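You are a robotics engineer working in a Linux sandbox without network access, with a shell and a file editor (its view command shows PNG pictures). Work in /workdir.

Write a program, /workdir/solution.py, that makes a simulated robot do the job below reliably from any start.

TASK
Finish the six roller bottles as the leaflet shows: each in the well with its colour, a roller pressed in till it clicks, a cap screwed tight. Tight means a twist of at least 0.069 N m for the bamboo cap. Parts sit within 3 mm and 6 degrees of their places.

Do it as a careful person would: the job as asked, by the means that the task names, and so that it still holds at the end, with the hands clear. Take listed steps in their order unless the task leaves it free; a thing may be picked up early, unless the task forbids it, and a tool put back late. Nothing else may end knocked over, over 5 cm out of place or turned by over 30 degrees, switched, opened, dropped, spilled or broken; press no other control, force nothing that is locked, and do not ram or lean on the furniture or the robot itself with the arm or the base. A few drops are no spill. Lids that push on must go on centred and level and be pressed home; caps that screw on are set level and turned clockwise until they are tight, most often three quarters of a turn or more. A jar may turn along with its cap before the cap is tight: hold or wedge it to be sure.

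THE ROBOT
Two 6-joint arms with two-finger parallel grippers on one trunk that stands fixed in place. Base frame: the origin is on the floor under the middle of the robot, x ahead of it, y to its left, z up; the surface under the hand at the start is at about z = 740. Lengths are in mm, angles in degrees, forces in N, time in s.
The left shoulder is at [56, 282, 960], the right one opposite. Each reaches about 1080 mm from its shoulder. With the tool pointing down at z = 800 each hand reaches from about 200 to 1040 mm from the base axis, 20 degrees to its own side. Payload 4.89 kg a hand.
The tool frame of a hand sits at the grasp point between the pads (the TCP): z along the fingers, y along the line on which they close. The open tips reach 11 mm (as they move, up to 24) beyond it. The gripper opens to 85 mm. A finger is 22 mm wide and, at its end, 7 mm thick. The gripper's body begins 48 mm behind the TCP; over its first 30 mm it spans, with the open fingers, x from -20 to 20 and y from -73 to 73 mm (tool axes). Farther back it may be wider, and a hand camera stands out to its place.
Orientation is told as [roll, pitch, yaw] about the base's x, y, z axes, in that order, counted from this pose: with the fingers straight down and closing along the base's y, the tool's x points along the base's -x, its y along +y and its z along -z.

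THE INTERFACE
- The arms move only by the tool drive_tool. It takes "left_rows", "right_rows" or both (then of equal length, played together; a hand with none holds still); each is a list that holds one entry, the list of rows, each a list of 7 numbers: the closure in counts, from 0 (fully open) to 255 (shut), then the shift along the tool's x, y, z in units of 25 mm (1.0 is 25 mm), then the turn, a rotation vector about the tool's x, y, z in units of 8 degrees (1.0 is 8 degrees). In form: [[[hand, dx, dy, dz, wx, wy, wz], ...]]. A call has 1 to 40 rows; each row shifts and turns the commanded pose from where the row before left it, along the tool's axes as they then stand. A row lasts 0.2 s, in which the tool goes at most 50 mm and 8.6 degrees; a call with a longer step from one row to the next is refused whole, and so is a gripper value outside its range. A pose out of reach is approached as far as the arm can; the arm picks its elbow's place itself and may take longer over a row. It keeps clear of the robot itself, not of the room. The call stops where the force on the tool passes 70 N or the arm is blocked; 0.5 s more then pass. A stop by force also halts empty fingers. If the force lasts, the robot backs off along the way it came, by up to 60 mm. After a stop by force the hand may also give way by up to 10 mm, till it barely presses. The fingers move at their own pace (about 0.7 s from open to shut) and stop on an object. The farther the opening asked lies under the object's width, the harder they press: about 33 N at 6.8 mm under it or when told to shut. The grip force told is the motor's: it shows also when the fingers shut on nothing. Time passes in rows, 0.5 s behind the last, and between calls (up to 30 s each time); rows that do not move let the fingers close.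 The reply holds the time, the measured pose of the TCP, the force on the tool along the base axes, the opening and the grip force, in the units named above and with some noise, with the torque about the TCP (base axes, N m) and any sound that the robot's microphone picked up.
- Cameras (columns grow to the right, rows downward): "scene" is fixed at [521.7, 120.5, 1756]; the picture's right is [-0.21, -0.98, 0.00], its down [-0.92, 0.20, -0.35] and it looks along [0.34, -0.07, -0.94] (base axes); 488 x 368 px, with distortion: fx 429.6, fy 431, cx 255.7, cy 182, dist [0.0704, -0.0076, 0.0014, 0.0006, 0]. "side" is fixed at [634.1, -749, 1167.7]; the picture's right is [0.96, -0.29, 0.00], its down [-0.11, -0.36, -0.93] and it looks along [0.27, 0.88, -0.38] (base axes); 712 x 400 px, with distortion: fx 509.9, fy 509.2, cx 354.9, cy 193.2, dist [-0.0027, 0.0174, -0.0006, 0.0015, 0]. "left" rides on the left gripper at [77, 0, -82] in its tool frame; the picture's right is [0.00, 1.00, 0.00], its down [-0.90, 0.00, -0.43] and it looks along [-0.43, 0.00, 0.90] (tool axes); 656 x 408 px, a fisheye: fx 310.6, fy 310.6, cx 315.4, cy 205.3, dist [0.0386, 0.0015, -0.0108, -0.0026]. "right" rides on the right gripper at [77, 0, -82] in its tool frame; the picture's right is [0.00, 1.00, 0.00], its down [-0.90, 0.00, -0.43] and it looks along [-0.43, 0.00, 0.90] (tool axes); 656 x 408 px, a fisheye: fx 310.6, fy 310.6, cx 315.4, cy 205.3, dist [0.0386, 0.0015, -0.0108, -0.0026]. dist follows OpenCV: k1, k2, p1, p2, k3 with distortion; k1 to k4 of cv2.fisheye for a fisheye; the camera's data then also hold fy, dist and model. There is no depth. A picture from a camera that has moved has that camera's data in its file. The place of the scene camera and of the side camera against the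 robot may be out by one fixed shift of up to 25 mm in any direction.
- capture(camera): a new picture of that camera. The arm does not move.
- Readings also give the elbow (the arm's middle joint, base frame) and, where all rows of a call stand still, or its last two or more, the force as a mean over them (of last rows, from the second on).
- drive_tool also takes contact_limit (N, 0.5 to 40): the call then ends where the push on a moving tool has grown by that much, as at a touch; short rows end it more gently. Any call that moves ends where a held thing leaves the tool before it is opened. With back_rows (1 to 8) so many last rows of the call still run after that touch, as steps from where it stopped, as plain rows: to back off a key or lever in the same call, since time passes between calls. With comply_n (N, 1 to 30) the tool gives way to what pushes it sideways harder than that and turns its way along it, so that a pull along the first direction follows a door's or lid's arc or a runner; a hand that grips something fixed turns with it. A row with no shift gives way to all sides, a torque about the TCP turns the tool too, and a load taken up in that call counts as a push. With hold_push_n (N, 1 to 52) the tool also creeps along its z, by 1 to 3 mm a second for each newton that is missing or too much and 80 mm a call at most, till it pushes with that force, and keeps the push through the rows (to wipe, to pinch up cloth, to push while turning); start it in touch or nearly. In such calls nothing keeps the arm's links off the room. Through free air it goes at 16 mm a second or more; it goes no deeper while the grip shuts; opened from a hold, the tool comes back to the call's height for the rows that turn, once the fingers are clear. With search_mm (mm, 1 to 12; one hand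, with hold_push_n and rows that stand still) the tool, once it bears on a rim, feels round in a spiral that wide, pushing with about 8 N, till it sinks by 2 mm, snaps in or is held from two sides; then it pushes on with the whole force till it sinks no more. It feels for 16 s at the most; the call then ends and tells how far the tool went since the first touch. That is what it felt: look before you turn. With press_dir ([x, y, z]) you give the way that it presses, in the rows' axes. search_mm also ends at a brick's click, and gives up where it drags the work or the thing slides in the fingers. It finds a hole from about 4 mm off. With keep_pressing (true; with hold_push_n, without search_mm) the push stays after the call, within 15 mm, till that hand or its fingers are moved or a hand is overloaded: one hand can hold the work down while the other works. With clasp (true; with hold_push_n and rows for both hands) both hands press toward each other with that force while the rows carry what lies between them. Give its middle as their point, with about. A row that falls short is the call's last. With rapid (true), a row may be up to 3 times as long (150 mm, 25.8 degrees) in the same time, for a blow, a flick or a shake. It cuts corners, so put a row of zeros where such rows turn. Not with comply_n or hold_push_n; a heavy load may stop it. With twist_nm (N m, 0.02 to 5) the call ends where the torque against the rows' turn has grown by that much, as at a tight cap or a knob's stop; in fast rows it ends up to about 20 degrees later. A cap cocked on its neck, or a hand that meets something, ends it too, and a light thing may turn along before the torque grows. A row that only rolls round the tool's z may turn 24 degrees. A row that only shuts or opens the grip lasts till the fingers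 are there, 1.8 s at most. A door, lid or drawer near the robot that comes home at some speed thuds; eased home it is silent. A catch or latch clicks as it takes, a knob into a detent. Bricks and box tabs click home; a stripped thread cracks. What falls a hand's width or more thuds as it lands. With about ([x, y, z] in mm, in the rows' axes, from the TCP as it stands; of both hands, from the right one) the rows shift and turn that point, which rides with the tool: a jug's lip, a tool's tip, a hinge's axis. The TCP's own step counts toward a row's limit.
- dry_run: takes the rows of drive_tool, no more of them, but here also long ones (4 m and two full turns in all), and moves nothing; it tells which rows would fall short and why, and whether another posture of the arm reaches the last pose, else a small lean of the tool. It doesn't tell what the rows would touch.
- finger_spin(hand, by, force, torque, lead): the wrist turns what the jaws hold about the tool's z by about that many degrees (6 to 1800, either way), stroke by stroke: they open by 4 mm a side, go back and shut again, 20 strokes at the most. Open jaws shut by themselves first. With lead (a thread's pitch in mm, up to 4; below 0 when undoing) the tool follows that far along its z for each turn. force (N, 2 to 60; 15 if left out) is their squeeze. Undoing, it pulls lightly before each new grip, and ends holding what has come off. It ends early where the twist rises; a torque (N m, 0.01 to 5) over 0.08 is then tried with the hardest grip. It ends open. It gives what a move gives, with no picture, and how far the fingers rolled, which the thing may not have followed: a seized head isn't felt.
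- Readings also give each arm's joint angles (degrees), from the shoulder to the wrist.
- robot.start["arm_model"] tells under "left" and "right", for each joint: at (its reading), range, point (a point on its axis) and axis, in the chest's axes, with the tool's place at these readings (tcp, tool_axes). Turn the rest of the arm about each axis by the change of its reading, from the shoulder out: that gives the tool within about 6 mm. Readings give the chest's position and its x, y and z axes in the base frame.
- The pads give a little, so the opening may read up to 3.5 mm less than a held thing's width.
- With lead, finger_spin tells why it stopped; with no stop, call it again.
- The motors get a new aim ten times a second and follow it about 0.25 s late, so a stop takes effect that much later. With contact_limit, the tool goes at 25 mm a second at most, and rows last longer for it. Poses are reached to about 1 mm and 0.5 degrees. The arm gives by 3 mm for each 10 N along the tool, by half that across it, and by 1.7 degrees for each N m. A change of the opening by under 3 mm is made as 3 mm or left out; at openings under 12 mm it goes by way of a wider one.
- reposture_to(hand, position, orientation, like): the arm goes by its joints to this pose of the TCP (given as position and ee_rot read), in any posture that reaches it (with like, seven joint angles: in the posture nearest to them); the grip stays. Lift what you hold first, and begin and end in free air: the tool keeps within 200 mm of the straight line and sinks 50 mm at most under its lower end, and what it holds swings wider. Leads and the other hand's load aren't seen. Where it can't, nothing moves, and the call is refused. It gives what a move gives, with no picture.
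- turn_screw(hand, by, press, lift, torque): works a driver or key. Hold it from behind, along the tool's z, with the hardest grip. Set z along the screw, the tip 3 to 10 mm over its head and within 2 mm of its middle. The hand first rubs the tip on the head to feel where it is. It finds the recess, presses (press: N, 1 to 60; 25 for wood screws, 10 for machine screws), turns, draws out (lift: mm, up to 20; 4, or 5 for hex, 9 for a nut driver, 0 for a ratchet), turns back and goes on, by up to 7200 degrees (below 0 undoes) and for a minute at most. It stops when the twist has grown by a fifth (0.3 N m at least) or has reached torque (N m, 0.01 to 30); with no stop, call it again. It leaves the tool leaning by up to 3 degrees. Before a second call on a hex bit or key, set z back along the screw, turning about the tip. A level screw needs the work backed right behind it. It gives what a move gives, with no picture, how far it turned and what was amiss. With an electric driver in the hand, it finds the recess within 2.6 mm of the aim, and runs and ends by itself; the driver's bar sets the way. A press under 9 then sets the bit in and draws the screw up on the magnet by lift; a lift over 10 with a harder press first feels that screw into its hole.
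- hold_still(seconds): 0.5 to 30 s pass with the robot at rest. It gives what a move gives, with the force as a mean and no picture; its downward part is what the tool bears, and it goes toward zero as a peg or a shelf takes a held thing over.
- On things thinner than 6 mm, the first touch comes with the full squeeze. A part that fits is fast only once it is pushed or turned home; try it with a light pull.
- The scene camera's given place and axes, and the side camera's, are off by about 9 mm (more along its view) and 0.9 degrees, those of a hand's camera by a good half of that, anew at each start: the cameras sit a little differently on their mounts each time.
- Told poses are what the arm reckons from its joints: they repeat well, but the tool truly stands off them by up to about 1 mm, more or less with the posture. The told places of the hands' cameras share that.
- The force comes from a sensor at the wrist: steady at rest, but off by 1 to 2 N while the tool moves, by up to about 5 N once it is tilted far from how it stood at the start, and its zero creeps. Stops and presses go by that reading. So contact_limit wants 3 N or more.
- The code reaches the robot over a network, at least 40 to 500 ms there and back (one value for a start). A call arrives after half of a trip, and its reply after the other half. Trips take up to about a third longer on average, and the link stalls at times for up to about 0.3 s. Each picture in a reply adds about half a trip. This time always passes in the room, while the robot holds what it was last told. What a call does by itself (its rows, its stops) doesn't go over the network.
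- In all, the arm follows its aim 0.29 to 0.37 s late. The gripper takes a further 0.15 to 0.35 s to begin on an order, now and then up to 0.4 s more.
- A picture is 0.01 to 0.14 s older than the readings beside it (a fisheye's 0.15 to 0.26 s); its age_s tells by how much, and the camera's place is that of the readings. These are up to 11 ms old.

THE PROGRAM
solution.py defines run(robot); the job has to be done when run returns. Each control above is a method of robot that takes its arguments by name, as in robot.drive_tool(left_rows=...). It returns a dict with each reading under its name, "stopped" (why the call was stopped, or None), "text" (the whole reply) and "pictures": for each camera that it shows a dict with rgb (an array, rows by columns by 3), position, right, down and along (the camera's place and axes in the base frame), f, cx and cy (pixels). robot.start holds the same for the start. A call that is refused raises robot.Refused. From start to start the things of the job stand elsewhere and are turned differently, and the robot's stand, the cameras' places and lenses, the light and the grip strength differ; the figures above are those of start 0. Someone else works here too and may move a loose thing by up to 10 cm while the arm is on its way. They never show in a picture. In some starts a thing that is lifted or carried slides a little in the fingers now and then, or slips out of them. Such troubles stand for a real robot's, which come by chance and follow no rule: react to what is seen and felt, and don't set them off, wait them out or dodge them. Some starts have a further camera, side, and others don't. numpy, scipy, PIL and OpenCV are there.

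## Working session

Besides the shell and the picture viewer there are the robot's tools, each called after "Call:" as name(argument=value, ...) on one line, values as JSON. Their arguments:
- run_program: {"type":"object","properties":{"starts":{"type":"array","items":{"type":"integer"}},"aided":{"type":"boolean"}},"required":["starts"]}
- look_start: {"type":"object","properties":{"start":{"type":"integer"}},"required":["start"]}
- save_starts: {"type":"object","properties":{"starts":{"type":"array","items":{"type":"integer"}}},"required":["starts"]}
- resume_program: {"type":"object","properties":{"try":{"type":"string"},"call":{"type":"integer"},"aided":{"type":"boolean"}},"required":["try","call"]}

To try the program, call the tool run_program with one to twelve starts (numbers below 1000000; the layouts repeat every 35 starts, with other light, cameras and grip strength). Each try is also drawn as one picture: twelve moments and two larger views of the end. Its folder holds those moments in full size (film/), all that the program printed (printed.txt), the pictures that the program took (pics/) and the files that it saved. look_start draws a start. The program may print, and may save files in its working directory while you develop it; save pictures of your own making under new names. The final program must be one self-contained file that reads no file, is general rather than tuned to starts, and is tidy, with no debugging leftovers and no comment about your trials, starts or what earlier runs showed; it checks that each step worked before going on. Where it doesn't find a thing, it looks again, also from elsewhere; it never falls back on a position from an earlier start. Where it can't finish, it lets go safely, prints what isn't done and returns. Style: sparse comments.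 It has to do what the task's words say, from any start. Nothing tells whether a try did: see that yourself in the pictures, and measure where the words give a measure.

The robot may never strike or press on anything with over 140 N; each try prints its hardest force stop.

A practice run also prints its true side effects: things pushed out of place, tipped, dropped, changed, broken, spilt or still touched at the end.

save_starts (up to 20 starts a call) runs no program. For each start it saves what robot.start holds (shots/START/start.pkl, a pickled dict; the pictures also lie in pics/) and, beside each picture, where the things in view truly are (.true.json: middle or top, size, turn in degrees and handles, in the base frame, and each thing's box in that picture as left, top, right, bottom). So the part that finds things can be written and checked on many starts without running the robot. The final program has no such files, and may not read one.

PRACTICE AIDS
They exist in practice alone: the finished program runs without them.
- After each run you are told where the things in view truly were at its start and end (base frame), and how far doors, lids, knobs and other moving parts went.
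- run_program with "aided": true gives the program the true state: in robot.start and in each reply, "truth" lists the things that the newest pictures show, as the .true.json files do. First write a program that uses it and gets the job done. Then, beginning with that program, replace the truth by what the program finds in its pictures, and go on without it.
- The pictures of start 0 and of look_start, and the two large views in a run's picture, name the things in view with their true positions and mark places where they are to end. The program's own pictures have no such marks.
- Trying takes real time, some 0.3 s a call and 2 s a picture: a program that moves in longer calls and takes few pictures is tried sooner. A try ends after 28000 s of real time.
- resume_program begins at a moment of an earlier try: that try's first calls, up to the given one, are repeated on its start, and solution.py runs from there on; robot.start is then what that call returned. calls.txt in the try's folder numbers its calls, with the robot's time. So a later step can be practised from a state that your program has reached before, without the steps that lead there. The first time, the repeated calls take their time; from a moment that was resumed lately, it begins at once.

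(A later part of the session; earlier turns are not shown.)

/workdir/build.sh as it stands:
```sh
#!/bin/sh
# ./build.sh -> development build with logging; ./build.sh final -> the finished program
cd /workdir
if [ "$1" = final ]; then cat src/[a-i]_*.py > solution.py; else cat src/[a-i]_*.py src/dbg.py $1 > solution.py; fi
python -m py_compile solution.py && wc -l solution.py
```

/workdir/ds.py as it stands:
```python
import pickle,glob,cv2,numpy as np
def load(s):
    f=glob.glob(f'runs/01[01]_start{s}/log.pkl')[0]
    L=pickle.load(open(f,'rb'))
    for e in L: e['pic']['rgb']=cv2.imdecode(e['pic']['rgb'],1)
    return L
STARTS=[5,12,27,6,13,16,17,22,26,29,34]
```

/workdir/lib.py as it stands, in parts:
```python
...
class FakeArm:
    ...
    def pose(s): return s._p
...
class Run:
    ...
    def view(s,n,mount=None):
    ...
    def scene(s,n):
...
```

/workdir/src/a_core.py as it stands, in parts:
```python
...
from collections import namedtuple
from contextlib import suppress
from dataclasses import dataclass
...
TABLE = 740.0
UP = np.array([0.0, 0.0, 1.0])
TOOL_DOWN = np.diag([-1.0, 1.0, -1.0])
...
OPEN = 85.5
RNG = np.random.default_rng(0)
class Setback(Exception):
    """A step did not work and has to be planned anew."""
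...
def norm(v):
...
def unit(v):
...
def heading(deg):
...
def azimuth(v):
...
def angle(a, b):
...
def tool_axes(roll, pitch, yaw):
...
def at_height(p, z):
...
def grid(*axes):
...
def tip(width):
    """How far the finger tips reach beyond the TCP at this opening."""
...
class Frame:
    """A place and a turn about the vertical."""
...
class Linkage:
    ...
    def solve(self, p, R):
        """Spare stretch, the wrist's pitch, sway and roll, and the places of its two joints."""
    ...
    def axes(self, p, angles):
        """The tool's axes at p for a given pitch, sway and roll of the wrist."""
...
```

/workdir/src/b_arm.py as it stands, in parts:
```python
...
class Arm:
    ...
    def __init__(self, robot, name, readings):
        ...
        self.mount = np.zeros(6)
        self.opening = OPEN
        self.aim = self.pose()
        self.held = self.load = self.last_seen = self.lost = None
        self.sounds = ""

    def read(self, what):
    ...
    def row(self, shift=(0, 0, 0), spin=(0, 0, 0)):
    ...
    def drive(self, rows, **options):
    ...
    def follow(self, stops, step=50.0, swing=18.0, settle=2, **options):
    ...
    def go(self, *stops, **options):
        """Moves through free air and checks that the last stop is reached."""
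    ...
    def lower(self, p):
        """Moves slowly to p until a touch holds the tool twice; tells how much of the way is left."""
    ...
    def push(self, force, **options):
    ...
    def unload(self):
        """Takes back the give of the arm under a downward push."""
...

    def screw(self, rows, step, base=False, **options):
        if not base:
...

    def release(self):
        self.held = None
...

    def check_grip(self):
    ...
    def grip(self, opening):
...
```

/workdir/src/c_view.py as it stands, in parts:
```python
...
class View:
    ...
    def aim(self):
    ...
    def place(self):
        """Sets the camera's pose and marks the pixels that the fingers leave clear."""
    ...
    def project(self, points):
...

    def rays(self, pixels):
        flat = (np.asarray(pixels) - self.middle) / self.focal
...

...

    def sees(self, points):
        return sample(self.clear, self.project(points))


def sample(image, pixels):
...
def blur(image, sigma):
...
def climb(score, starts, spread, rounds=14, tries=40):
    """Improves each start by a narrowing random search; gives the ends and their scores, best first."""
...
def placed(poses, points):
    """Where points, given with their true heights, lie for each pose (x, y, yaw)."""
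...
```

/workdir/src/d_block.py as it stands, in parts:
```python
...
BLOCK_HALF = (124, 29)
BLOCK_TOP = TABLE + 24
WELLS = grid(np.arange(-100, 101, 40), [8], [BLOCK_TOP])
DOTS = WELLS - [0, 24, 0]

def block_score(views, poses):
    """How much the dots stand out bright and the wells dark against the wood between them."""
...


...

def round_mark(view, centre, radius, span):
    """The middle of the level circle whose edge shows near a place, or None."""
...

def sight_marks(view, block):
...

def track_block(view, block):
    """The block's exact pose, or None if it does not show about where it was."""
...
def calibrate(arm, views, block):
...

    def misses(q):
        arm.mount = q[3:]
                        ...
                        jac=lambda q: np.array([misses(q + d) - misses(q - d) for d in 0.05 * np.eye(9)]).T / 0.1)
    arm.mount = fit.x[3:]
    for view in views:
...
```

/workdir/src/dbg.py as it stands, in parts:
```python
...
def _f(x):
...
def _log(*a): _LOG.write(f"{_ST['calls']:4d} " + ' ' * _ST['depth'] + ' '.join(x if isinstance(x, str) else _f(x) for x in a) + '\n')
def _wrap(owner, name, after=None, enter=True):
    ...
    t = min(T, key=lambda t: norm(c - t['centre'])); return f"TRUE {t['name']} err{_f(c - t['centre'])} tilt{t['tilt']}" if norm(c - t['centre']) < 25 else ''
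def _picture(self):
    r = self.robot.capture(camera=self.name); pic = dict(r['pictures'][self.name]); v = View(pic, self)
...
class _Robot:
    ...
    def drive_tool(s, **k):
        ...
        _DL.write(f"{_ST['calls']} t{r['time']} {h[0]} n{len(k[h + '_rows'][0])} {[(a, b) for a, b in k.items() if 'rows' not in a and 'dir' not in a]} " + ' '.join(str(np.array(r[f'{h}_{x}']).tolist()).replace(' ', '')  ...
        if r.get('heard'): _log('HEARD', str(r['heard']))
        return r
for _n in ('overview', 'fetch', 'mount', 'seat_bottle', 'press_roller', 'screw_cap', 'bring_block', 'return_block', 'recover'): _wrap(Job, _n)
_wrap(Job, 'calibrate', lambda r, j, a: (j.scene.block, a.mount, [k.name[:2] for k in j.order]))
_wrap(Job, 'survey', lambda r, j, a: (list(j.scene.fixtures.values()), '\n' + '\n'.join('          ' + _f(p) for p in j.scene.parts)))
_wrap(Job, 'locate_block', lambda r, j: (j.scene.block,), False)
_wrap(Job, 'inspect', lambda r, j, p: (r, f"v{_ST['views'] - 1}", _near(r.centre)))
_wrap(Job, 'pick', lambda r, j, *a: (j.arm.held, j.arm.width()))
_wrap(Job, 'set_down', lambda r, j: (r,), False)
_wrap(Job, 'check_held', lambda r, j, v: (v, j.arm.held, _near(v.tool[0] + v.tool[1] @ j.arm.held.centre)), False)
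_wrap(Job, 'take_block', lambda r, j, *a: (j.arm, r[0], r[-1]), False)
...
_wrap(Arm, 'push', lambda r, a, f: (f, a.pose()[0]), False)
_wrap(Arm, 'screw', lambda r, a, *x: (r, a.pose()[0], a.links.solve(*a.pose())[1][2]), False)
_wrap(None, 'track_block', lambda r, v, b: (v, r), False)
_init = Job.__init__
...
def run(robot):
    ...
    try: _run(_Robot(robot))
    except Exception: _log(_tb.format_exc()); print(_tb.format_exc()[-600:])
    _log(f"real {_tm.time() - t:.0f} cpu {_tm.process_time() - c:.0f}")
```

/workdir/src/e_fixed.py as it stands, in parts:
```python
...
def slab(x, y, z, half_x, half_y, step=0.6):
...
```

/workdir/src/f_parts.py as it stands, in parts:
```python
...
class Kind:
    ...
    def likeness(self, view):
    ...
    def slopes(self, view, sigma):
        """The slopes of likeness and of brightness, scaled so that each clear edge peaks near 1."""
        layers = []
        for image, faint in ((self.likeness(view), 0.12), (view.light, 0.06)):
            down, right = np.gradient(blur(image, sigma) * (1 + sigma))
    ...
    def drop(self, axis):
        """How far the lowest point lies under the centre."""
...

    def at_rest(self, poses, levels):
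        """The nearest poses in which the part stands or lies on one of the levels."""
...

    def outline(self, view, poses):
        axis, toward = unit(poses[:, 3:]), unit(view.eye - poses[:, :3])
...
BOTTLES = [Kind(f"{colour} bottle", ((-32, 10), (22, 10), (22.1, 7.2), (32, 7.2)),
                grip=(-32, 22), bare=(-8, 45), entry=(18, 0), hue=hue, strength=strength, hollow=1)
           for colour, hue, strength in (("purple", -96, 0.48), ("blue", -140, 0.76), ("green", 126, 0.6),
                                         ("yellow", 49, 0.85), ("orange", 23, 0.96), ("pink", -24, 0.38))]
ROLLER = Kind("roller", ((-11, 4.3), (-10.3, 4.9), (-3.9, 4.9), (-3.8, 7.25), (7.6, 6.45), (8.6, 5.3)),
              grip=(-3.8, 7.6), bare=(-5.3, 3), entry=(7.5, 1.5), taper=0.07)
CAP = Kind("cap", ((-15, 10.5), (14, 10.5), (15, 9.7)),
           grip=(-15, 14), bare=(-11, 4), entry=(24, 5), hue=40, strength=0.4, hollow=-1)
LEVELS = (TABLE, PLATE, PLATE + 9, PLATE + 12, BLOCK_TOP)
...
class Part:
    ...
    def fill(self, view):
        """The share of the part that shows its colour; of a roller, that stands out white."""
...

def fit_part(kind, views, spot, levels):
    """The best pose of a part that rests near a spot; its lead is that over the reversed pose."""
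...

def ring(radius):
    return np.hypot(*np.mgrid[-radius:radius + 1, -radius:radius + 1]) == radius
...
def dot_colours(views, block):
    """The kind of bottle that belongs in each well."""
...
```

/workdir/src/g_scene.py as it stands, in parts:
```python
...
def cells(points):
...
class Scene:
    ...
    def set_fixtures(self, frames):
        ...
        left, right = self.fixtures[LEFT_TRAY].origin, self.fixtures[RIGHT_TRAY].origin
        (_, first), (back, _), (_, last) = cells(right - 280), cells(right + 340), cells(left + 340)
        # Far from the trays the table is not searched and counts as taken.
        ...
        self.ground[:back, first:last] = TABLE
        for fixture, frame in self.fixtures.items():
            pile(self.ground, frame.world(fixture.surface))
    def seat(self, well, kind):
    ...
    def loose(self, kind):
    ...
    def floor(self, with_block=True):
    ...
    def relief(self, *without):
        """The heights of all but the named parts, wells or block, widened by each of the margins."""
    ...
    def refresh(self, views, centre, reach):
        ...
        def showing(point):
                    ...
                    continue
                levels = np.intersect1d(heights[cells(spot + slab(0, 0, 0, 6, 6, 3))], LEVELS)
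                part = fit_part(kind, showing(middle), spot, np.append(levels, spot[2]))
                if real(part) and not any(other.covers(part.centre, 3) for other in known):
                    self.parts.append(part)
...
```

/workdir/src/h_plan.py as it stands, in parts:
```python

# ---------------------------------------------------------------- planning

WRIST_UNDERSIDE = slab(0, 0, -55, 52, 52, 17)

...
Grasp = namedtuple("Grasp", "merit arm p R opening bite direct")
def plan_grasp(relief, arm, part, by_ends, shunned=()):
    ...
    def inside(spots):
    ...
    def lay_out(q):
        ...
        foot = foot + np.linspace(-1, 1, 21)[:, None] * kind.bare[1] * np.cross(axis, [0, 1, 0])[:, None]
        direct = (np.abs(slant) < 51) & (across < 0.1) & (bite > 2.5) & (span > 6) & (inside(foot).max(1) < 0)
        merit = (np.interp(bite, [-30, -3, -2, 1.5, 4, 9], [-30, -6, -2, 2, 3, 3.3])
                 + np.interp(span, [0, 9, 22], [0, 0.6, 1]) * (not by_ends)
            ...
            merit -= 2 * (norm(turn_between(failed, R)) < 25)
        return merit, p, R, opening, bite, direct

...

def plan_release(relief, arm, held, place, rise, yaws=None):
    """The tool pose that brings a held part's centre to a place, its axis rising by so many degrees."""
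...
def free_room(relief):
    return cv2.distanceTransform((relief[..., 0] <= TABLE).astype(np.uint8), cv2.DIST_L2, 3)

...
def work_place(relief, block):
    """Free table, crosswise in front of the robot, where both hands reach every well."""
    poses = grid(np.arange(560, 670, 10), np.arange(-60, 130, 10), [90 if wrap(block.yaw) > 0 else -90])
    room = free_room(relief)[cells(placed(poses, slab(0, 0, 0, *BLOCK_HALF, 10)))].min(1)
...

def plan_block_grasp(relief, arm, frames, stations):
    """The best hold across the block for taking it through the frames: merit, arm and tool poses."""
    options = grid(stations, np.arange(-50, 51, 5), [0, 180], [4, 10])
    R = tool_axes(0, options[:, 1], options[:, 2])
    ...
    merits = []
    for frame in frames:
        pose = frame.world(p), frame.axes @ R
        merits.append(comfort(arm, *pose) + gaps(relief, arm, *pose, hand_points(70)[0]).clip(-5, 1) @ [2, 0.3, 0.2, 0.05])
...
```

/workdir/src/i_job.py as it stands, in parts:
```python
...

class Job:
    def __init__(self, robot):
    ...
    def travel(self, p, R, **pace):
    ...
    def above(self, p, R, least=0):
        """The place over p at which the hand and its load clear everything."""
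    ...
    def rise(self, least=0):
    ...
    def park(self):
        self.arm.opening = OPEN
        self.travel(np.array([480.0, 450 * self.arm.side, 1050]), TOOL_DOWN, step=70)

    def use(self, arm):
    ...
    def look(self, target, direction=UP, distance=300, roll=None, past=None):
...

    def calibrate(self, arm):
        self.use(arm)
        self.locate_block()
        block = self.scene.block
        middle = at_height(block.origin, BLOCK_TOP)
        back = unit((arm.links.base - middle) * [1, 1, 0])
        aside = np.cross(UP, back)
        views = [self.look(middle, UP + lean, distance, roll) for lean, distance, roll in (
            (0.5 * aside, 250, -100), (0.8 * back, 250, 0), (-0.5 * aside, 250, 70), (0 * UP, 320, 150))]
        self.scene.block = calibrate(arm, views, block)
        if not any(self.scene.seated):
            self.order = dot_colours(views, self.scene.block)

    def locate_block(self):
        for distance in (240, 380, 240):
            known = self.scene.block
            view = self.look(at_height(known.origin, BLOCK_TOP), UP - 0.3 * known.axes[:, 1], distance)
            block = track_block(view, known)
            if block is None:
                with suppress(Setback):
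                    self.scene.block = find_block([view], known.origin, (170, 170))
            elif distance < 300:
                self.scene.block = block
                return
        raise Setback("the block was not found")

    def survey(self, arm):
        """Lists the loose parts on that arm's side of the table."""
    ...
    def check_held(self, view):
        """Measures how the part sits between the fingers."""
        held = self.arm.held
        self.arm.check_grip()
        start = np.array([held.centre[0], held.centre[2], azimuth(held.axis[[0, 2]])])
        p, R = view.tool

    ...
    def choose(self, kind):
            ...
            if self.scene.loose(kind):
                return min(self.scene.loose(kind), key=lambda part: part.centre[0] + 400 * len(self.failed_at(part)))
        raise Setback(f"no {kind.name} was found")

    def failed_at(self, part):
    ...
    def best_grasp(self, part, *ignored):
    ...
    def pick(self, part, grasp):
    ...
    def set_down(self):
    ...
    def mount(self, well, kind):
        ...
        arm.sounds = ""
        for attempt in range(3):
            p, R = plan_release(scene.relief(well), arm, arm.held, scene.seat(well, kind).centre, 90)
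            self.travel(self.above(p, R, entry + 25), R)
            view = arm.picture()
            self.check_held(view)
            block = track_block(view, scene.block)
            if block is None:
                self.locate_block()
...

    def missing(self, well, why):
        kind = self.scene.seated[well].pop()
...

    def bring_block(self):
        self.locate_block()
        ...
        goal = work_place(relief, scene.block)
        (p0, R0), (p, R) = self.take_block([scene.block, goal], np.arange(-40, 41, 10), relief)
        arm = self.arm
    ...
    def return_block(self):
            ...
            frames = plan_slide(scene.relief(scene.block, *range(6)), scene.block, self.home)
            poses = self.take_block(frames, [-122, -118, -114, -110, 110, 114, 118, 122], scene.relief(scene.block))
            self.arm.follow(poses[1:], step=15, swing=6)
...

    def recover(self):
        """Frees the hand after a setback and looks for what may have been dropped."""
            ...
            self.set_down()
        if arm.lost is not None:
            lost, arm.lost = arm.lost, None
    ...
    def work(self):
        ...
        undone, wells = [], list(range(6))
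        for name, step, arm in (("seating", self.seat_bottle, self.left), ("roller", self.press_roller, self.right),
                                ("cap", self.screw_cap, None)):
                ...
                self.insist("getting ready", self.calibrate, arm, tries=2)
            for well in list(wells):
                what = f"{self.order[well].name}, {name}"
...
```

```bash
cd /workdir && cp -r src src_v1 && cat > ed.py <<'E'
def sub(f,a,b,n=1):
    p=f'/workdir/src/{f}.py'; s=open(p).read()
    assert s.count(a)>=1 and (n==0 or s.count(a)==n),(f,s.count(a),a[:70])
    open(p,'w').write(s.replace(a,b))
def between(f,a,b,new):
    p=f'/workdir/src/{f}.py'; s=open(p).read(); assert s.count(a)==1,(f,s.count(a),a)
    i=s.index(a); j=s.index(b,i+len(a)) if b else len(s)
    open(p,'w').write(s[:i]+new+s[j:])
E
python - <<'E'
from ed import *
sub('f_parts','''        layers = []
        for image, faint in ((self.likeness(view), 0.12), (view.light, 0.06)):''','''        like, layers = self.likeness(view), []
        if self.hue is not None:
            like = cv2.dilate(like, np.ones((3, 3)))  # colour fades a pixel inside the outline
        for image, faint in ((like, 0.12), (view.light, 0.06)):''')
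between('f_parts','    def at_rest(','    def outline(','''    def at_rest(self, poses, levels, leaning=False):
        """The nearest poses in which the part stands, lies or leans on one of the levels."""
        axis = unit(poses[:, 3:])
        if not leaning:
            lying = unit(unit(axis * [1, 1, 0]) - UP * self.taper)
            axis = np.where(np.abs(axis[:, 2:]) > 0.75, UP * np.sign(axis), lying)
        gaps = (poses[:, 2] - self.drop(axis))[:, None] - levels
        return np.hstack([poses[:, :3] - UP * np.take_along_axis(gaps, np.abs(gaps).argmin(1)[:, None], 1), axis])

''')
between('f_parts','def fit_part(','def ring(','''def fit_part(kind, views, spot, height_at):
    """The best pose of a part that rests near a spot; its lead is that over the reversed pose."""
    def search(axes, reach, leaning):
        levels = np.append(np.intersect1d(height_at(spot + slab(0, 0, 0, reach, reach, 3)), LEVELS), spot[2])

        def score(poses, sigma=0.6):
            return kind.score(views, kind.at_rest(poses, levels, leaning), sigma)

        slides = RNG.uniform(-1, 1, (50, len(axes), 1)) * (kind.half - 6) * axes + RNG.normal(0, 3, (50, len(axes), 3))
        centres = spot + UP * kind.drop(axes)[:, None] + slides * [1, 1, 0]
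        poses = np.concatenate([centres, np.broadcast_to(axes, centres.shape)], -1)
        scores = score(poses.reshape(-1, 6), 2).reshape(50, -1)
        poses = poses[scores.argmax(0), np.arange(len(axes))][np.argsort(-scores.max(0))[:10]]
        spread = np.repeat([1, 1 / kind.half], 3)
        poses, _ = climb(lambda q: score(q, 2), poses, 3 * spread, 6, 30)
        poses = kind.at_rest(np.concatenate([poses[:3], poses[:3] * [1, 1, 1, -1, -1, -1]]), levels, leaning)
        poses, scores = climb(score, poses, 1.4 * spread, 14, 30)
        poses = kind.at_rest(poses, levels, leaning)
        reverse = scores[poses[:, 3:] @ poses[0, 3:] < 0].max(initial=0)
        return Part(kind, poses[0, :3], poses[0, 3:], scores[0], scores[0] - reverse)

    level = heading(np.arange(0, 360, 360 / 23))
    resting = search(np.vstack([level, UP, UP, -UP, -UP]), 6, False)
    leaning = search(unit(np.vstack([level + 0.5 * UP, resting.axis])), 1.5 * kind.half, True)
    skin = leaning.skin(16, 12)
    under = height_at(skin)
    propped = np.any((under > skin[:, 2].min() + 3) & (under > skin[:, 2] - 2.5))
    margin = (0.03 if propped else 0.08) * (1 if kind.hue else 2)
    return leaning if leaning.score > resting.score + margin and 0.13 < abs(leaning.axis[2]) < 0.97 else resting


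''')
sub('g_scene','''                levels = np.intersect1d(heights[cells(spot + slab(0, 0, 0, 6, 6, 3))], LEVELS)
                part = fit_part(kind, showing(middle), spot, np.append(levels, spot[2]))
''','''                part = fit_part(kind, showing(middle), spot, lambda points: heights[cells(points)])
''')
between('g_scene','        (_, first), (back, _)','        for fixture, frame','''        (front, first), (back, _), (_, last) = cells(right - [390, 280, 0]), cells(right + 340), cells(left + 340)
        # Far from the trays the table is not searched and counts as taken.
        self.ground[:] = TABLE + 110
        self.ground[:back - 290] = TABLE + 35
        self.ground[:back, first:last] = TABLE
        self.ground[:front] = TABLE - 1
''')
sub('h_plan','(relief[..., 0] <= TABLE)','(relief[..., 0] == TABLE)')
E
cat > t22.py <<'E'
from t20 import *
import sys
ims=[]
for name,upto in (('012_start0',1500),('012_start6',330),('012_start12',560)):
    r=Run(name); M={}
    for e in r.E:
        if e['mount'].any(): M.setdefault(e['arm'],e['mount'])
    out=[]
    for p,n,true,tilt in inspections(name,upto):
        if true is None: continue
        V=[r.view(i,M[r.E[i]['arm']]) for i in (n-1,n)]; H=r.scene(n).floor()
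        spot=at_height(true+RNG.normal(0,2,3),H[cells(true)]); q=fit_part(p.kind,V,spot,lambda x:H[cells(x)])
        out.append(f"{n}{p.kind.name[:3]} e{norm((q.centre-true)[:2]):.1f},{(q.centre-true)[2]:.0f} t{angle(q.axis,UP):.0f}/{tilt} s{q.score*100:.0f} l{q.lead*100:.0f}"+(' FLIP' if q.axis@p.axis<0 else ''))
    print(name,' | '.join(out))
E
python t22.py
```

```text
012_start0 36pur e0.2,0 t0/0 s39 l20 | 42blu e0.6,0 t0/0 s40 l20 | 46gre e0.9,0 t0/0 s35 l19 | 50yel e0.4,0 t0/0 s44 l23 | 54ora e0.4,0 t0/0 s45 l24 | 58pin e0.2,0 t0/0 s49 l27 | 72rol e0.8,-0 t94/94 s42 l15 | 75rol e1.8,-0 t94/94 s44 l17 | 83rol e0.7,-0 t94/94 s55 l16 | 85rol e0.9,-0 t94/94 s40 l15 | 87rol e0.1,-0 t94/94 s42 l15 | 92rol e0.7,-0 t94/94 s53 l17 | 94rol e0.2,-0 t94/94 s44 l17 | 101rol e1.1,-0 t94/94 s45 l14 | 103rol e0.8,-0 t94/94 s39 l15 | 105rol e0.8,-0 t94/94 s41 l15 | 107rol e1.1,-0 t94/94 s40 l15 | 159cap e0.8,1 t90/90 s44 l7 | 161cap e0.8,1 t90/90 s44 l8 | 172cap e1.1,1 t90/90 s44 l7 | 174cap e1.6,1 t90/90 s44 l10 | 176cap e1.2,1 t90/90 s43 l10 | 178cap e1.4,1 t90/90 s44 l11 | 180cap e1.0,1 t90/90 s42 l10 | 192cap e1.7,1 t90/90 s43 l10 | 194cap e1.9,1 t90/90 s46 l12
012_start6 34pur e0.9,0 t0/0 s38 l8 | 38blu e0.5,0 t0/0 s42 l22 | 42gre e0.6,0 t90/90 s29 l8 | 44gre e0.9,0 t90/90 s31 l9 | 46gre e0.7,0 t90/90 s29 l9 | 50gre e0.7,0 t90/90 s30 l8 | 54yel e0.4,0 t0/0 s48 l14 | 58ora e0.5,0 t0/0 s38 l21 | 62pin e0.1,0 t0/0 s45 l25 | 71rol e1.1,-0 t94/94 s34 l13 | 79rol e0.3,-0 t94/94 s38 l15 | 81rol e0.7,-0 t94/94 s31 l10 | 83rol e0.3,-0 t94/94 s28 l8 | 89rol e0.2,-0 t94/94 s32 l13
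012_start12 34pur e0.5,0 t0/0 s36 l16 | 38blu e1.1,0 t0/0 s40 l18 | 42gre e1.6,0 t90/90 s32 l8 | 44gre e0.5,0 t90/90 s29 l6 | 55gre e6.6,14 t135/0 s26 l10 | 63gre e1.2,18 t180/0 s19 l1 | 69gre e5.2,18 t0/0 s19 l1 FLIP | 102gre e0.4,18 t180/0 s19 l0 | 108gre e0.9,0 t90/90 s26 l7 | 117gre e3.6,18 t0/0 s18 l2 FLIP | 123yel e0.3,0 t90/90 s33 l11 | 125yel e0.8,0 t90/90 s31 l9 | 127yel e0.6,0 t90/90 s29 l7 | 129yel e0.4,0 t90/90 s30 l8 | 131yel e0.6,0 t90/90 s30 l7 | 133yel e0.2,0 t90/90 s29 l7 | 141yel e3.4,18 t0/0 s21 l6 | 147yel e0.6,0 t0/0 s38 l19 | 151ora e0.7,0 t0/0 s41 l19 | 155pin e1.1,0 t0/0 s42 l20
```

```bash
cd /workdir && python - <<'E'
from ed import *
sub('a_core','from contextlib import suppress','from contextlib import contextmanager, suppress')
# parts
sub('f_parts','''LEVELS), spot[2])

''','''LEVELS), spot[2])
        if kind in BOTTLES and BLOCK_TOP in levels:
            levels = np.append(levels, WELL_BOTTOM)

''')
sub('f_parts','''        centres = spot + UP * kind.drop(axes)[:, None] + slides * [1, 1, 0]
''','''        centres = (spot + slides) * [1, 1, 0] + UP * (RNG.choice(levels, (50, 1, 1)) + kind.drop(axes)[:, None])
''')
between('c_view','    def rays(','    def sees(','')
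# block
sub('d_block','BLOCK_TOP = TABLE + 24\n','BLOCK_TOP, WELL_BOTTOM = TABLE + 24, TABLE + 6\n')
between('d_block','def block_score(','def round_mark(','''def block_score(views, poses, order):
    """How much the dots stand out bright and coloured, and the wells dark, against the wood between them."""
    marks = np.concatenate([DOTS, WELLS])
    points = placed(poses, np.concatenate([marks, marks - [18, 0, 0], marks + [18, 0, 0]]))
    total = 0
    for view in views:
        pixels = view.project(points)
        seen = sample(np.dstack([blur(view.light, 2), view.clear]), pixels).reshape(-1, 3, 12, 2)
        step = (seen[:, :1, :, 0] - seen[:, 1:, :, 0]) * np.repeat([1, -1], 6)
        wood = seen[:, 1:, :, 0] - np.median(seen[:, 1:, :, 0], axis=(1, 2), keepdims=True)
        fits = np.tanh(step.min(1) / 0.4) / (1 + (np.abs(wood).max(1) / 0.4) ** 2)
        for well, kind in enumerate(order):
            fits[:, well] *= 0.5 + 1.5 * sample(blur(kind.likeness(view), 2), pixels[:, well])
        total = total + (fits * seen[..., 1].min(1)).mean(1)
    return total / len(views)


def find_block(views, order=(), around=(790, 50), reach=330):
    poses = grid(*[np.arange(c - reach, c + reach, 8) for c in around[:2]], np.arange(0, 360, 5))
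    scores = np.concatenate([block_score(views, some, order) for some in np.array_split(poses, reach // 12)])
    poses, scores = climb(lambda q: block_score(views, q, order), poses[np.argsort(-scores)[:40]], [5, 5, 3])
    if scores[0] < 0.25:
        raise Setback("the block was not found")
    return Frame(at_height(poses[0], 0), poses[0, 2])


''')
between('d_block','def track_block(','    def misses(q):','''def track_block(view, block, order):
    """The block's exact pose, or None if it does not show about where it was."""
    seen = np.array(sight_marks(view, block))
    if len(seen) < 3 or np.ptp(seen[:, 0, 0]) < 70:
        return None
    fit = least_squares(lambda q: (placed(q[None], seen[:, 0])[0] - seen[:, 1]).ravel(),
                        [*block.origin[:2], block.yaw], loss="cauchy", f_scale=0.4)
    block = Frame(at_height(fit.x, 0), fit.x[2])
    colours = sum(sample(kind.likeness(view), pixel) > 0.25 for kind, pixel in zip(order, view.project(block.world(DOTS))))
    return block if colours >= 2 and np.sum(norm(fit.fun.reshape(-1, 3)) < 1) >= 3 else None


def calibrate(arm, views, block):
    """Fits the block's pose and the camera's seat on the hand to the dots and wells in several views."""
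    sightings = []
    for view in views:
        with suppress(Setback):
            frame = find_block([view], (), block.origin, 16)
            if norm(frame.world(DOTS) - block.world(DOTS)).max() < 25:
                sightings += [(view, mark, view.project(centre)) for mark, centre in sight_marks(view, frame)]

''')
between('d_block','    arm.mount = fit.x[3:]','\n\n# ------' if False else None,'''    fitting = [view for (view, _, _), miss in zip(sightings, norm(fit.fun.reshape(-1, 2))) if miss < 1.5]
    if min(map(fitting.count, views)) < 3 or norm(fit.x[3:6]) > 20 or norm(fit.x[6:]) > 2.5:
        arm.mount = np.zeros(6)
        raise Setback("the block's marks were not seen well")
    arm.mount = fit.x[3:]
    for view in views:
        view.place()
    return Frame(at_height(fit.x, 0), fit.x[2])
''')
# grasp search
sub('h_plan','''        direct = (np.abs(slant) < 51) & (across < 0.1) & (bite > 2.5) & (span > 6) & (inside(foot).max(1) < 0)
''','''        lack = np.sum(np.clip([(np.abs(slant) - 51) / 8, 10 * across - 1, 2.5 - bite, 3 - span / 2, inside(foot).max(1)], 0, None), 0)
        direct = lack == 0
''')
between('h_plan','        return merit, p, R, opening, bite, direct','def plan_release','''        return lack, merit, p, R, opening, bite, direct

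    def search(pull):
        def score(q):
            lack, merit, *_ = lay_out(q)
            return merit - pull * lack

        count, upright = 500, abs(part.axis[2]) > 0.95
        yaws = 180 * RNG.integers(0, 2, count) + RNG.uniform(-1, 1, count) ** (1 if upright else 3) * (90 if upright else 45)
        starts = np.column_stack([yaws, RNG.uniform([-58, kind.grip[0], -8, 2, 1], [58, kind.grip[1], 8, 12, 7], (count, 5))])
        return climb(score, starts[np.argsort(-score(starts))[:6]], [12, 12, 5, 5, 4, 2.5], 12, 16)[0][0]

    options = lay_out(np.array([search(pull) for pull in (0, 0 if by_ends else 2)]))[1:]
    merit, *rest = max(zip(*options), key=lambda option: option[0])
    return Grasp(merit, arm, *rest)


''')
between('h_plan','def plan_block_grasp(','    options = ','''def plan_block_grasp(reliefs, arm, frames, stations):
    """The best hold across the block for taking it through the frames: merit, arm and tool poses."""
''')
sub('h_plan','''    for frame in frames:
        pose''','''    for frame, relief in zip(frames, reliefs):
        pose''')
sub('h_plan','np.arange(560, 670, 10), np.arange(-60, 130, 10)','np.arange(560, 670, 10), np.arange(-60, 130, 10)')
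# arm
between('b_arm','    def screw(','    def release(','''    def twist(self):
        """Turns the hand a little clockwise and tells the torque that has built up against it."""
        before = self.read("wrist_torque")[2]
        self.drive([self.row(spin=5 * UP)] * 9)
        return self.read("wrist_torque")[2] - before

''')
sub('b_arm','''        self.opening = OPEN
        self.aim''','''        self.rest = np.array([480.0, 450 * self.side, 1050]), TOOL_DOWN
        self.opening = OPEN
        self.aim''')
# job
sub('i_job','self.travel(np.array([480.0, 450 * self.arm.side, 1050]), TOOL_DOWN, step=70)','self.travel(*self.arm.rest, step=70)')
between('i_job','    def calibrate(self, arm):','    def survey(','''    def calibrate(self, arm):
        self.use(arm)
        middle = at_height(self.scene.block.origin, BLOCK_TOP)
        back = unit((arm.links.base - middle) * [1, 1, 0])
        aside = np.cross(UP, back)
        views = [self.look(middle, UP + lean, distance, roll) for lean, distance, roll in (
            (0.5 * aside, 250, -100), (0.8 * back, 250, 0), (-0.5 * aside, 250, 70), (0 * UP, 320, 150))]
        self.scene.block = find_block(views, (), middle, 130)
        self.scene.block = calibrate(arm, views, self.scene.block)
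        self.order = dot_colours(views, self.scene.block)

    def locate_block(self):
        """Measures where the block stands now, looking from the side of its dots."""
        scene = self.scene
        for distance in (240, 380, 240, 240):
            known = scene.block
            view = self.look(at_height(known.origin, BLOCK_TOP), UP - 0.5 * known.axes[:, 1], distance)
            block = track_block(view, known, self.order)
            if block is None:
                with suppress(Setback):
                    block = track_block(view, find_block([view], self.order, known.origin, 150), self.order)
            scene.block = block or known
            if block and distance < 300 and norm(block.origin - known.origin) < 50:
                return view
        raise Setback("the block was not found")

''')
sub('i_job','''                return min(self.scene.loose(kind), key=lambda part: part.centre[0] + 400 * len(self.failed_at(part)))
''','''                return min(self.scene.loose(kind),
                           key=lambda part: part.centre[0] + 400 * len(self.failed_at(part)) - 4000 * min(part.score, 0.3))
''')
sub('i_job','''            self.check_held(view)
            block = track_block(view, scene.block)
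''','''            arm.check_grip()
            block = track_block(view, scene.block, self.order)
''')
sub('i_job','for attempt in range(3):\n            p, R = plan_release','for attempt in range(2):\n            p, R = plan_release')
between('i_job','    def missing(','    def bring_block(','''    def missing(self, well):
        """Gives up the topmost part of a well for lost, unless it is the block that has moved."""
        scene = self.scene
        part = scene.seat(well, scene.seated[well][-1])
        self.free_hand()
        self.locate_block()
        if norm(scene.seat(well, part.kind).centre - part.centre) > 5:
            raise Setback("the block has moved")
        scene.seated[well].pop()
        self.arm.lost = part
        raise Setback(f"the {part.kind.name} is not in its place")

    def take_out(self, well, height, axis):
        """Lifts the topmost part of a well off again because it sits badly."""
        kind = self.scene.seated[well].pop()
        part = Part(kind, self.scene.seat(well, kind).centre + height * UP, axis)
        self.scene.parts.append(part)
        self.pick(part, self.best_grasp(part))
        raise Setback(f"the {kind.name} sat badly")

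    def seat_bottle(self, well):
        kind, scene = self.order[well], self.scene
        if not scene.seated[well]:
            self.mount(well, kind)
        for _ in range(2):
            view = self.look(scene.seat(well, kind).centre, UP - 0.6 * scene.block.axes[:, 1], 230)
            scene.block = track_block(view, scene.block, self.order) or scene.block
            if scene.seat(well, kind).fill(view) > 0.5:
                return
            self.locate_block()
        self.missing(well)

    def over_well(self, well, opening, roll):
        """Brings the hand over a well, pointing down; gives the place for the finger tips at the table."""
        arm = self.arm
        arm.opening = opening
        p = at_height(self.scene.block.world(WELLS[well]), TABLE + tip(opening))
        R = arm.links.axes(p, [0, 0, roll])
        self.travel(p + UP * 118, R)
        return p, R

    def feel(self, well, height):
        """Sets the shut fingers on what stands in a well; tells how far its top is over that height."""
        p, R = self.over_well(well, 0, self.arm.links.solve(*self.arm.aim)[1][2])
        self.arm.grip(0)
        self.arm.go((p + UP * (height + 12), R), step=25, settle=1)
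        return self.arm.lower(p + UP * (height - 6)) - 6

    def press_roller(self, well):
        if ROLLER in self.scene.seated[well]:
            self.locate_block()
        else:
            self.mount(well, ROLLER)
        excess = self.feel(well, 85)
        if excess < -4.5:
            self.missing(well)
        for force in (28, 50):
            if excess < 4.5 and "snap" not in self.arm.sounds:
                self.arm.push(force)
        self.rise(20)
        if "snap" not in self.arm.sounds and excess > 3:
            self.take_out(well, excess, UP)

    @contextmanager
    def holding(self, well):
        """Keeps a bottle from turning with the left hand, which reaches in under the right one."""
        hand, block = self.left, self.scene.block
        ahead = block.axes[:, 1] * np.sign(block.axes[0, 1])
        R = tool_axes(0, -51, azimuth(ahead))
        p = at_height(block.world(WELLS[well]), TABLE + 42) - 15 * R[:, 2]
        before = p - 40 * ahead + 18 * UP
        hand.opening = 28
        try:
            hand.go((before, R))
            if hand.lower(p) > 4 or abs(hand.grip(0) - 19.5) > 2.5:
                raise Setback("the left hand missed the bottle")
            yield
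        finally:
            hand.grip(28)
            hand.follow([(hand.aim[0] + before - p, hand.aim[1])], step=15)
            hand.follow([hand.rest])

    def screw_cap(self, well):
        if CAP not in self.scene.seated[well]:
            self.mount(well, CAP)
        self.use(self.right)
        self.locate_block()
        arm = self.arm
        p, R = self.over_well(well, 31, -160)
        if arm.lower(p + UP * 74) > 3:
            raise Setback("the fingers met the cap")

        def take_cap():
            if abs(arm.grip(0) - 20) > 2.5:
                self.missing(well)

        def turn_back(height):
            arm.grip(28)
            arm.go((p + UP * height, R), swing=24)

        # A light push keeps the bottle still while the cap runs down its thread.
        for rows, height in (13, 72), (13, 72), (6, 73):
            take_cap()
            arm.drive([arm.row()] * 3 + [arm.row(spin=24 * UP)] * rows, hold_push_n=10)
            arm.unload()
            turn_back(height)
        with self.holding(well):
            twists = []
            while len(twists) < 4 and (len(twists) < 2 or min(twists[-2:]) < TIGHT):
                arm.grip(0)
                twists.append(arm.twist())
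                turn_back(73)
        self.rise(25)
        if min(twists[-2:]) < TIGHT:
            raise Setback("the cap is not tight yet")
        if abs(self.feel(well, 90.5)) > 2.5:
            raise Setback("the cap is not fully down")
        self.rise(20)

    # ---- the block

    def take_block(self, frames, stations):
        scene = self.scene
        reliefs = [scene.relief(scene.block)] + [scene.relief(scene.block, *range(6))] * len(frames)
        merit, arm, poses = max((plan_block_grasp(reliefs, arm, frames, stations) for arm in self.arms),
                                key=lambda plan: plan[0] + 0.3 * (plan[1] is self.arm))
        if merit < -4:
            raise Setback("there is no room to take the block")
        self.use(arm)
        p, R = poses[0]
        arm.opening = 72
        self.travel(self.above(p, R), R)
        arm.go((p + 28 * UP, R), step=25, settle=1)
        if arm.lower(p) > 4 or abs(arm.grip(0) - 2 * BLOCK_HALF[1]) > 4:
            raise Setback("the fingers missed the block")
        return poses

''')
sub('i_job','np.arange(-40, 41, 10), relief)','np.arange(-40, 41, 10))')
sub('i_job','[-122, -118, -114, -110, 110, 114, 118, 122], scene.relief(scene.block))','[-112, -104, -96, -88, 88, 96, 104, 112])')
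between('i_job','    def recover(self):','        if arm.lost is not None:','''    def free_hand(self):
        arm = self.arm
        if arm.held is None and arm.opening == 0:
            arm.release()
        self.rise(10)
        if arm.held is not None:
            self.set_down()

    def recover(self):
        """Frees the hand after a setback and looks for what may have been dropped."""
        arm = self.arm
        self.free_hand()
''')
between('i_job','        for name, step, arm in (','            for well in list(wells):','''        for name, step in ("seating", self.seat_bottle), ("roller", self.press_roller), ("cap", self.screw_cap):
''')
sub('i_job','class Job:','TIGHT = 0.12  # N m: the 0.069 asked for, plus room for the noise of the sensor\n\n\nclass Job:')
# dev logging
sub('dbg',"_wrap(Arm, 'screw', lambda r, a, *x: (r, a.pose()[0], a.links.solve(*a.pose())[1][2]), False)","_wrap(Arm, 'twist', lambda r, a: (r, a.pose()[0]), False)\n_wrap(Job, 'feel', lambda r, *a: (r,), False)")
sub('dbg',"lambda r, v, b: (v, r), False)","lambda r, v, *b: (v, r, _blk(r)), False)")
sub('dbg',"def _picture(self):","""def _blk(f):
    T = [t for t in _ST['truth'] or [] if t['name'] == 'bottle block']
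    return f"err{_f((f.origin - T[0]['centre'])[:2])}" if T and f else ''
def print(*a):
    _log('PRINT', *map(str, a))
    if str(a[0]).startswith(('Not done', 'All six')): _bi.print(*a)
def _picture(self):""")
sub('dbg',"        if r.get('heard'): _log('HEARD', str(r['heard']))","""        if r.get('heard'): _log('HEARD', str(r['heard']))
        if r['stopped'] and 'as was asked' not in r['stopped']: _log('STOP', r['stopped'][:110])
        a = getattr(_ST.get('job'), h, None)
        if a and a.held is not None and r.get('truth'):
            p, R = np.array(r[h + '_position']), tool_axes(*r[h + '_ee_rot']); key = a.held.kind.name.split()[0] if a.held.kind in BOTTLES else 'steel' if a.held.kind is ROLLER else 'bamboo'
            T = [((np.array(t['centre']) - p) @ R - a.held.centre, t['tilt']) for t in r['truth'] if key in t['name']]
            if T:
                d, tilt = min(T, key=lambda t: norm(t[0])); tilt -= angle(R @ a.held.axis, UP); old = _ST.get('slip')
                if norm(d) < 25 and (old is None or old[0] is not a.held or norm(old[1] - d) > 1.8 or abs(old[2] - tilt) > 3):
                    _log('INHAND' if old is None or old[0] is not a.held else 'SLIP', d, f'tilt{tilt:.0f} down', -R[2]); _ST['slip'] = a.held, d, tilt""")
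sub('dbg',"print(_tb.format_exc()[-600:])","_bi.print(_tb.format_exc()[-600:])")
E
./build.sh && cat > t23.py <<'E'
from lib import *
for name in ('012_start0','012_start6','012_start12'):
    r=Run(name); i0=4
    V=[r.view(i,np.zeros(6)) for i in range(4,8)]; a=V[0].arm
    for v in V: v.arm=a
    t=time.time(); b=find_block(V,(),r.E[4]['block'][0]+[40,60,0],130); b=calibrate(a,V,b); print(name,b.origin,b.yaw,a.mount.round(1),time.time()-t)
    res=[]
    for n in range(30,min(len(r.E),130),3):
        v=r.view(n); T=[t for t in v.truth if 'block' in t['name']]
        if not T or v.sees(np.array(T[0]['centre']))<1 or norm(v.eye-T[0]['centre'])>400 or abs(v.arm.mount).max()>12: continue
        try: f=find_block([v],BOTTLES,np.array(T[0]['centre'])+[50,-50,0],150); g=track_block(v,f,BOTTLES)
        except Setback: res.append(f'{n}:X'); continue
        res.append(f"{n}:{norm((f.origin-T[0]['centre'])[:2]):.0f}/{g and round(norm((g.origin-T[0]['centre'])[:2]),1)}")
        if g: last=[round(float(sample(k.likeness(v),p)),1) for k,p in zip(BOTTLES,v.project(g.world(DOTS)))]
    print(' '.join(res),last)
E
python t23.py
```

```text
1671 solution.py
012_start0 [855.61666283 125.62129837   0.        ] 341.1488669187927 [-0.4 -0.9  6.3  0.1  0.1 -0.4] 1.673326015472412
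30:4/0.6 33:2/0.9 48:3/0.4 51:2/0.5 60:2/1.1 63:4/2.5 69:12/None 75:27/None 78:3/1.7 81:20/None 87:6/1.8 96:3/1.2 99:4/1.0 102:X 105:14/None [1.0, 1.0, 1.0, 1.0, 1.0, 1.0]
012_start6 [750.3568382   12.69901177   0.        ] 333.86212769646755 [-3.9 -2.6 -1.1  0.3  0.3  0. ] 1.8421967029571533
30:4/1.7 36:4/2.1 48:4/3.1 51:5/2.0 60:5/0.7 63:117/None 66:18/None 69:2/1.1 114:X 120:X 123:X [1.0, 1.0, 1.0, 1.0, 1.0, 1.0]
012_start12 [823.341322   199.94211616   0.        ] 140.46055074304834 [ 2.  -2.2 -4.6 -0.3 -0.3  0.1] 1.7446918487548828
30:0/0.3 36:5/1.2 39:2/0.4 45:1/1.2 48:3/0.4 51:2/0.6 54:1/0.7 57:2/1.3 60:3/1.1 63:4/1.8 66:6/1.3 69:3/1.9 72:5/0.8 75:2/0.9 93:3/1.6 99:2/0.9 102:3/0.5 105:1/1.3 111:2/1.5 114:2/1.3 117:2/1.2 120:1/1.1 126:2/0.9 129:3/0.7 [1.0, 1.0, 1.0, 0.9, 0.9, 0.9]
```

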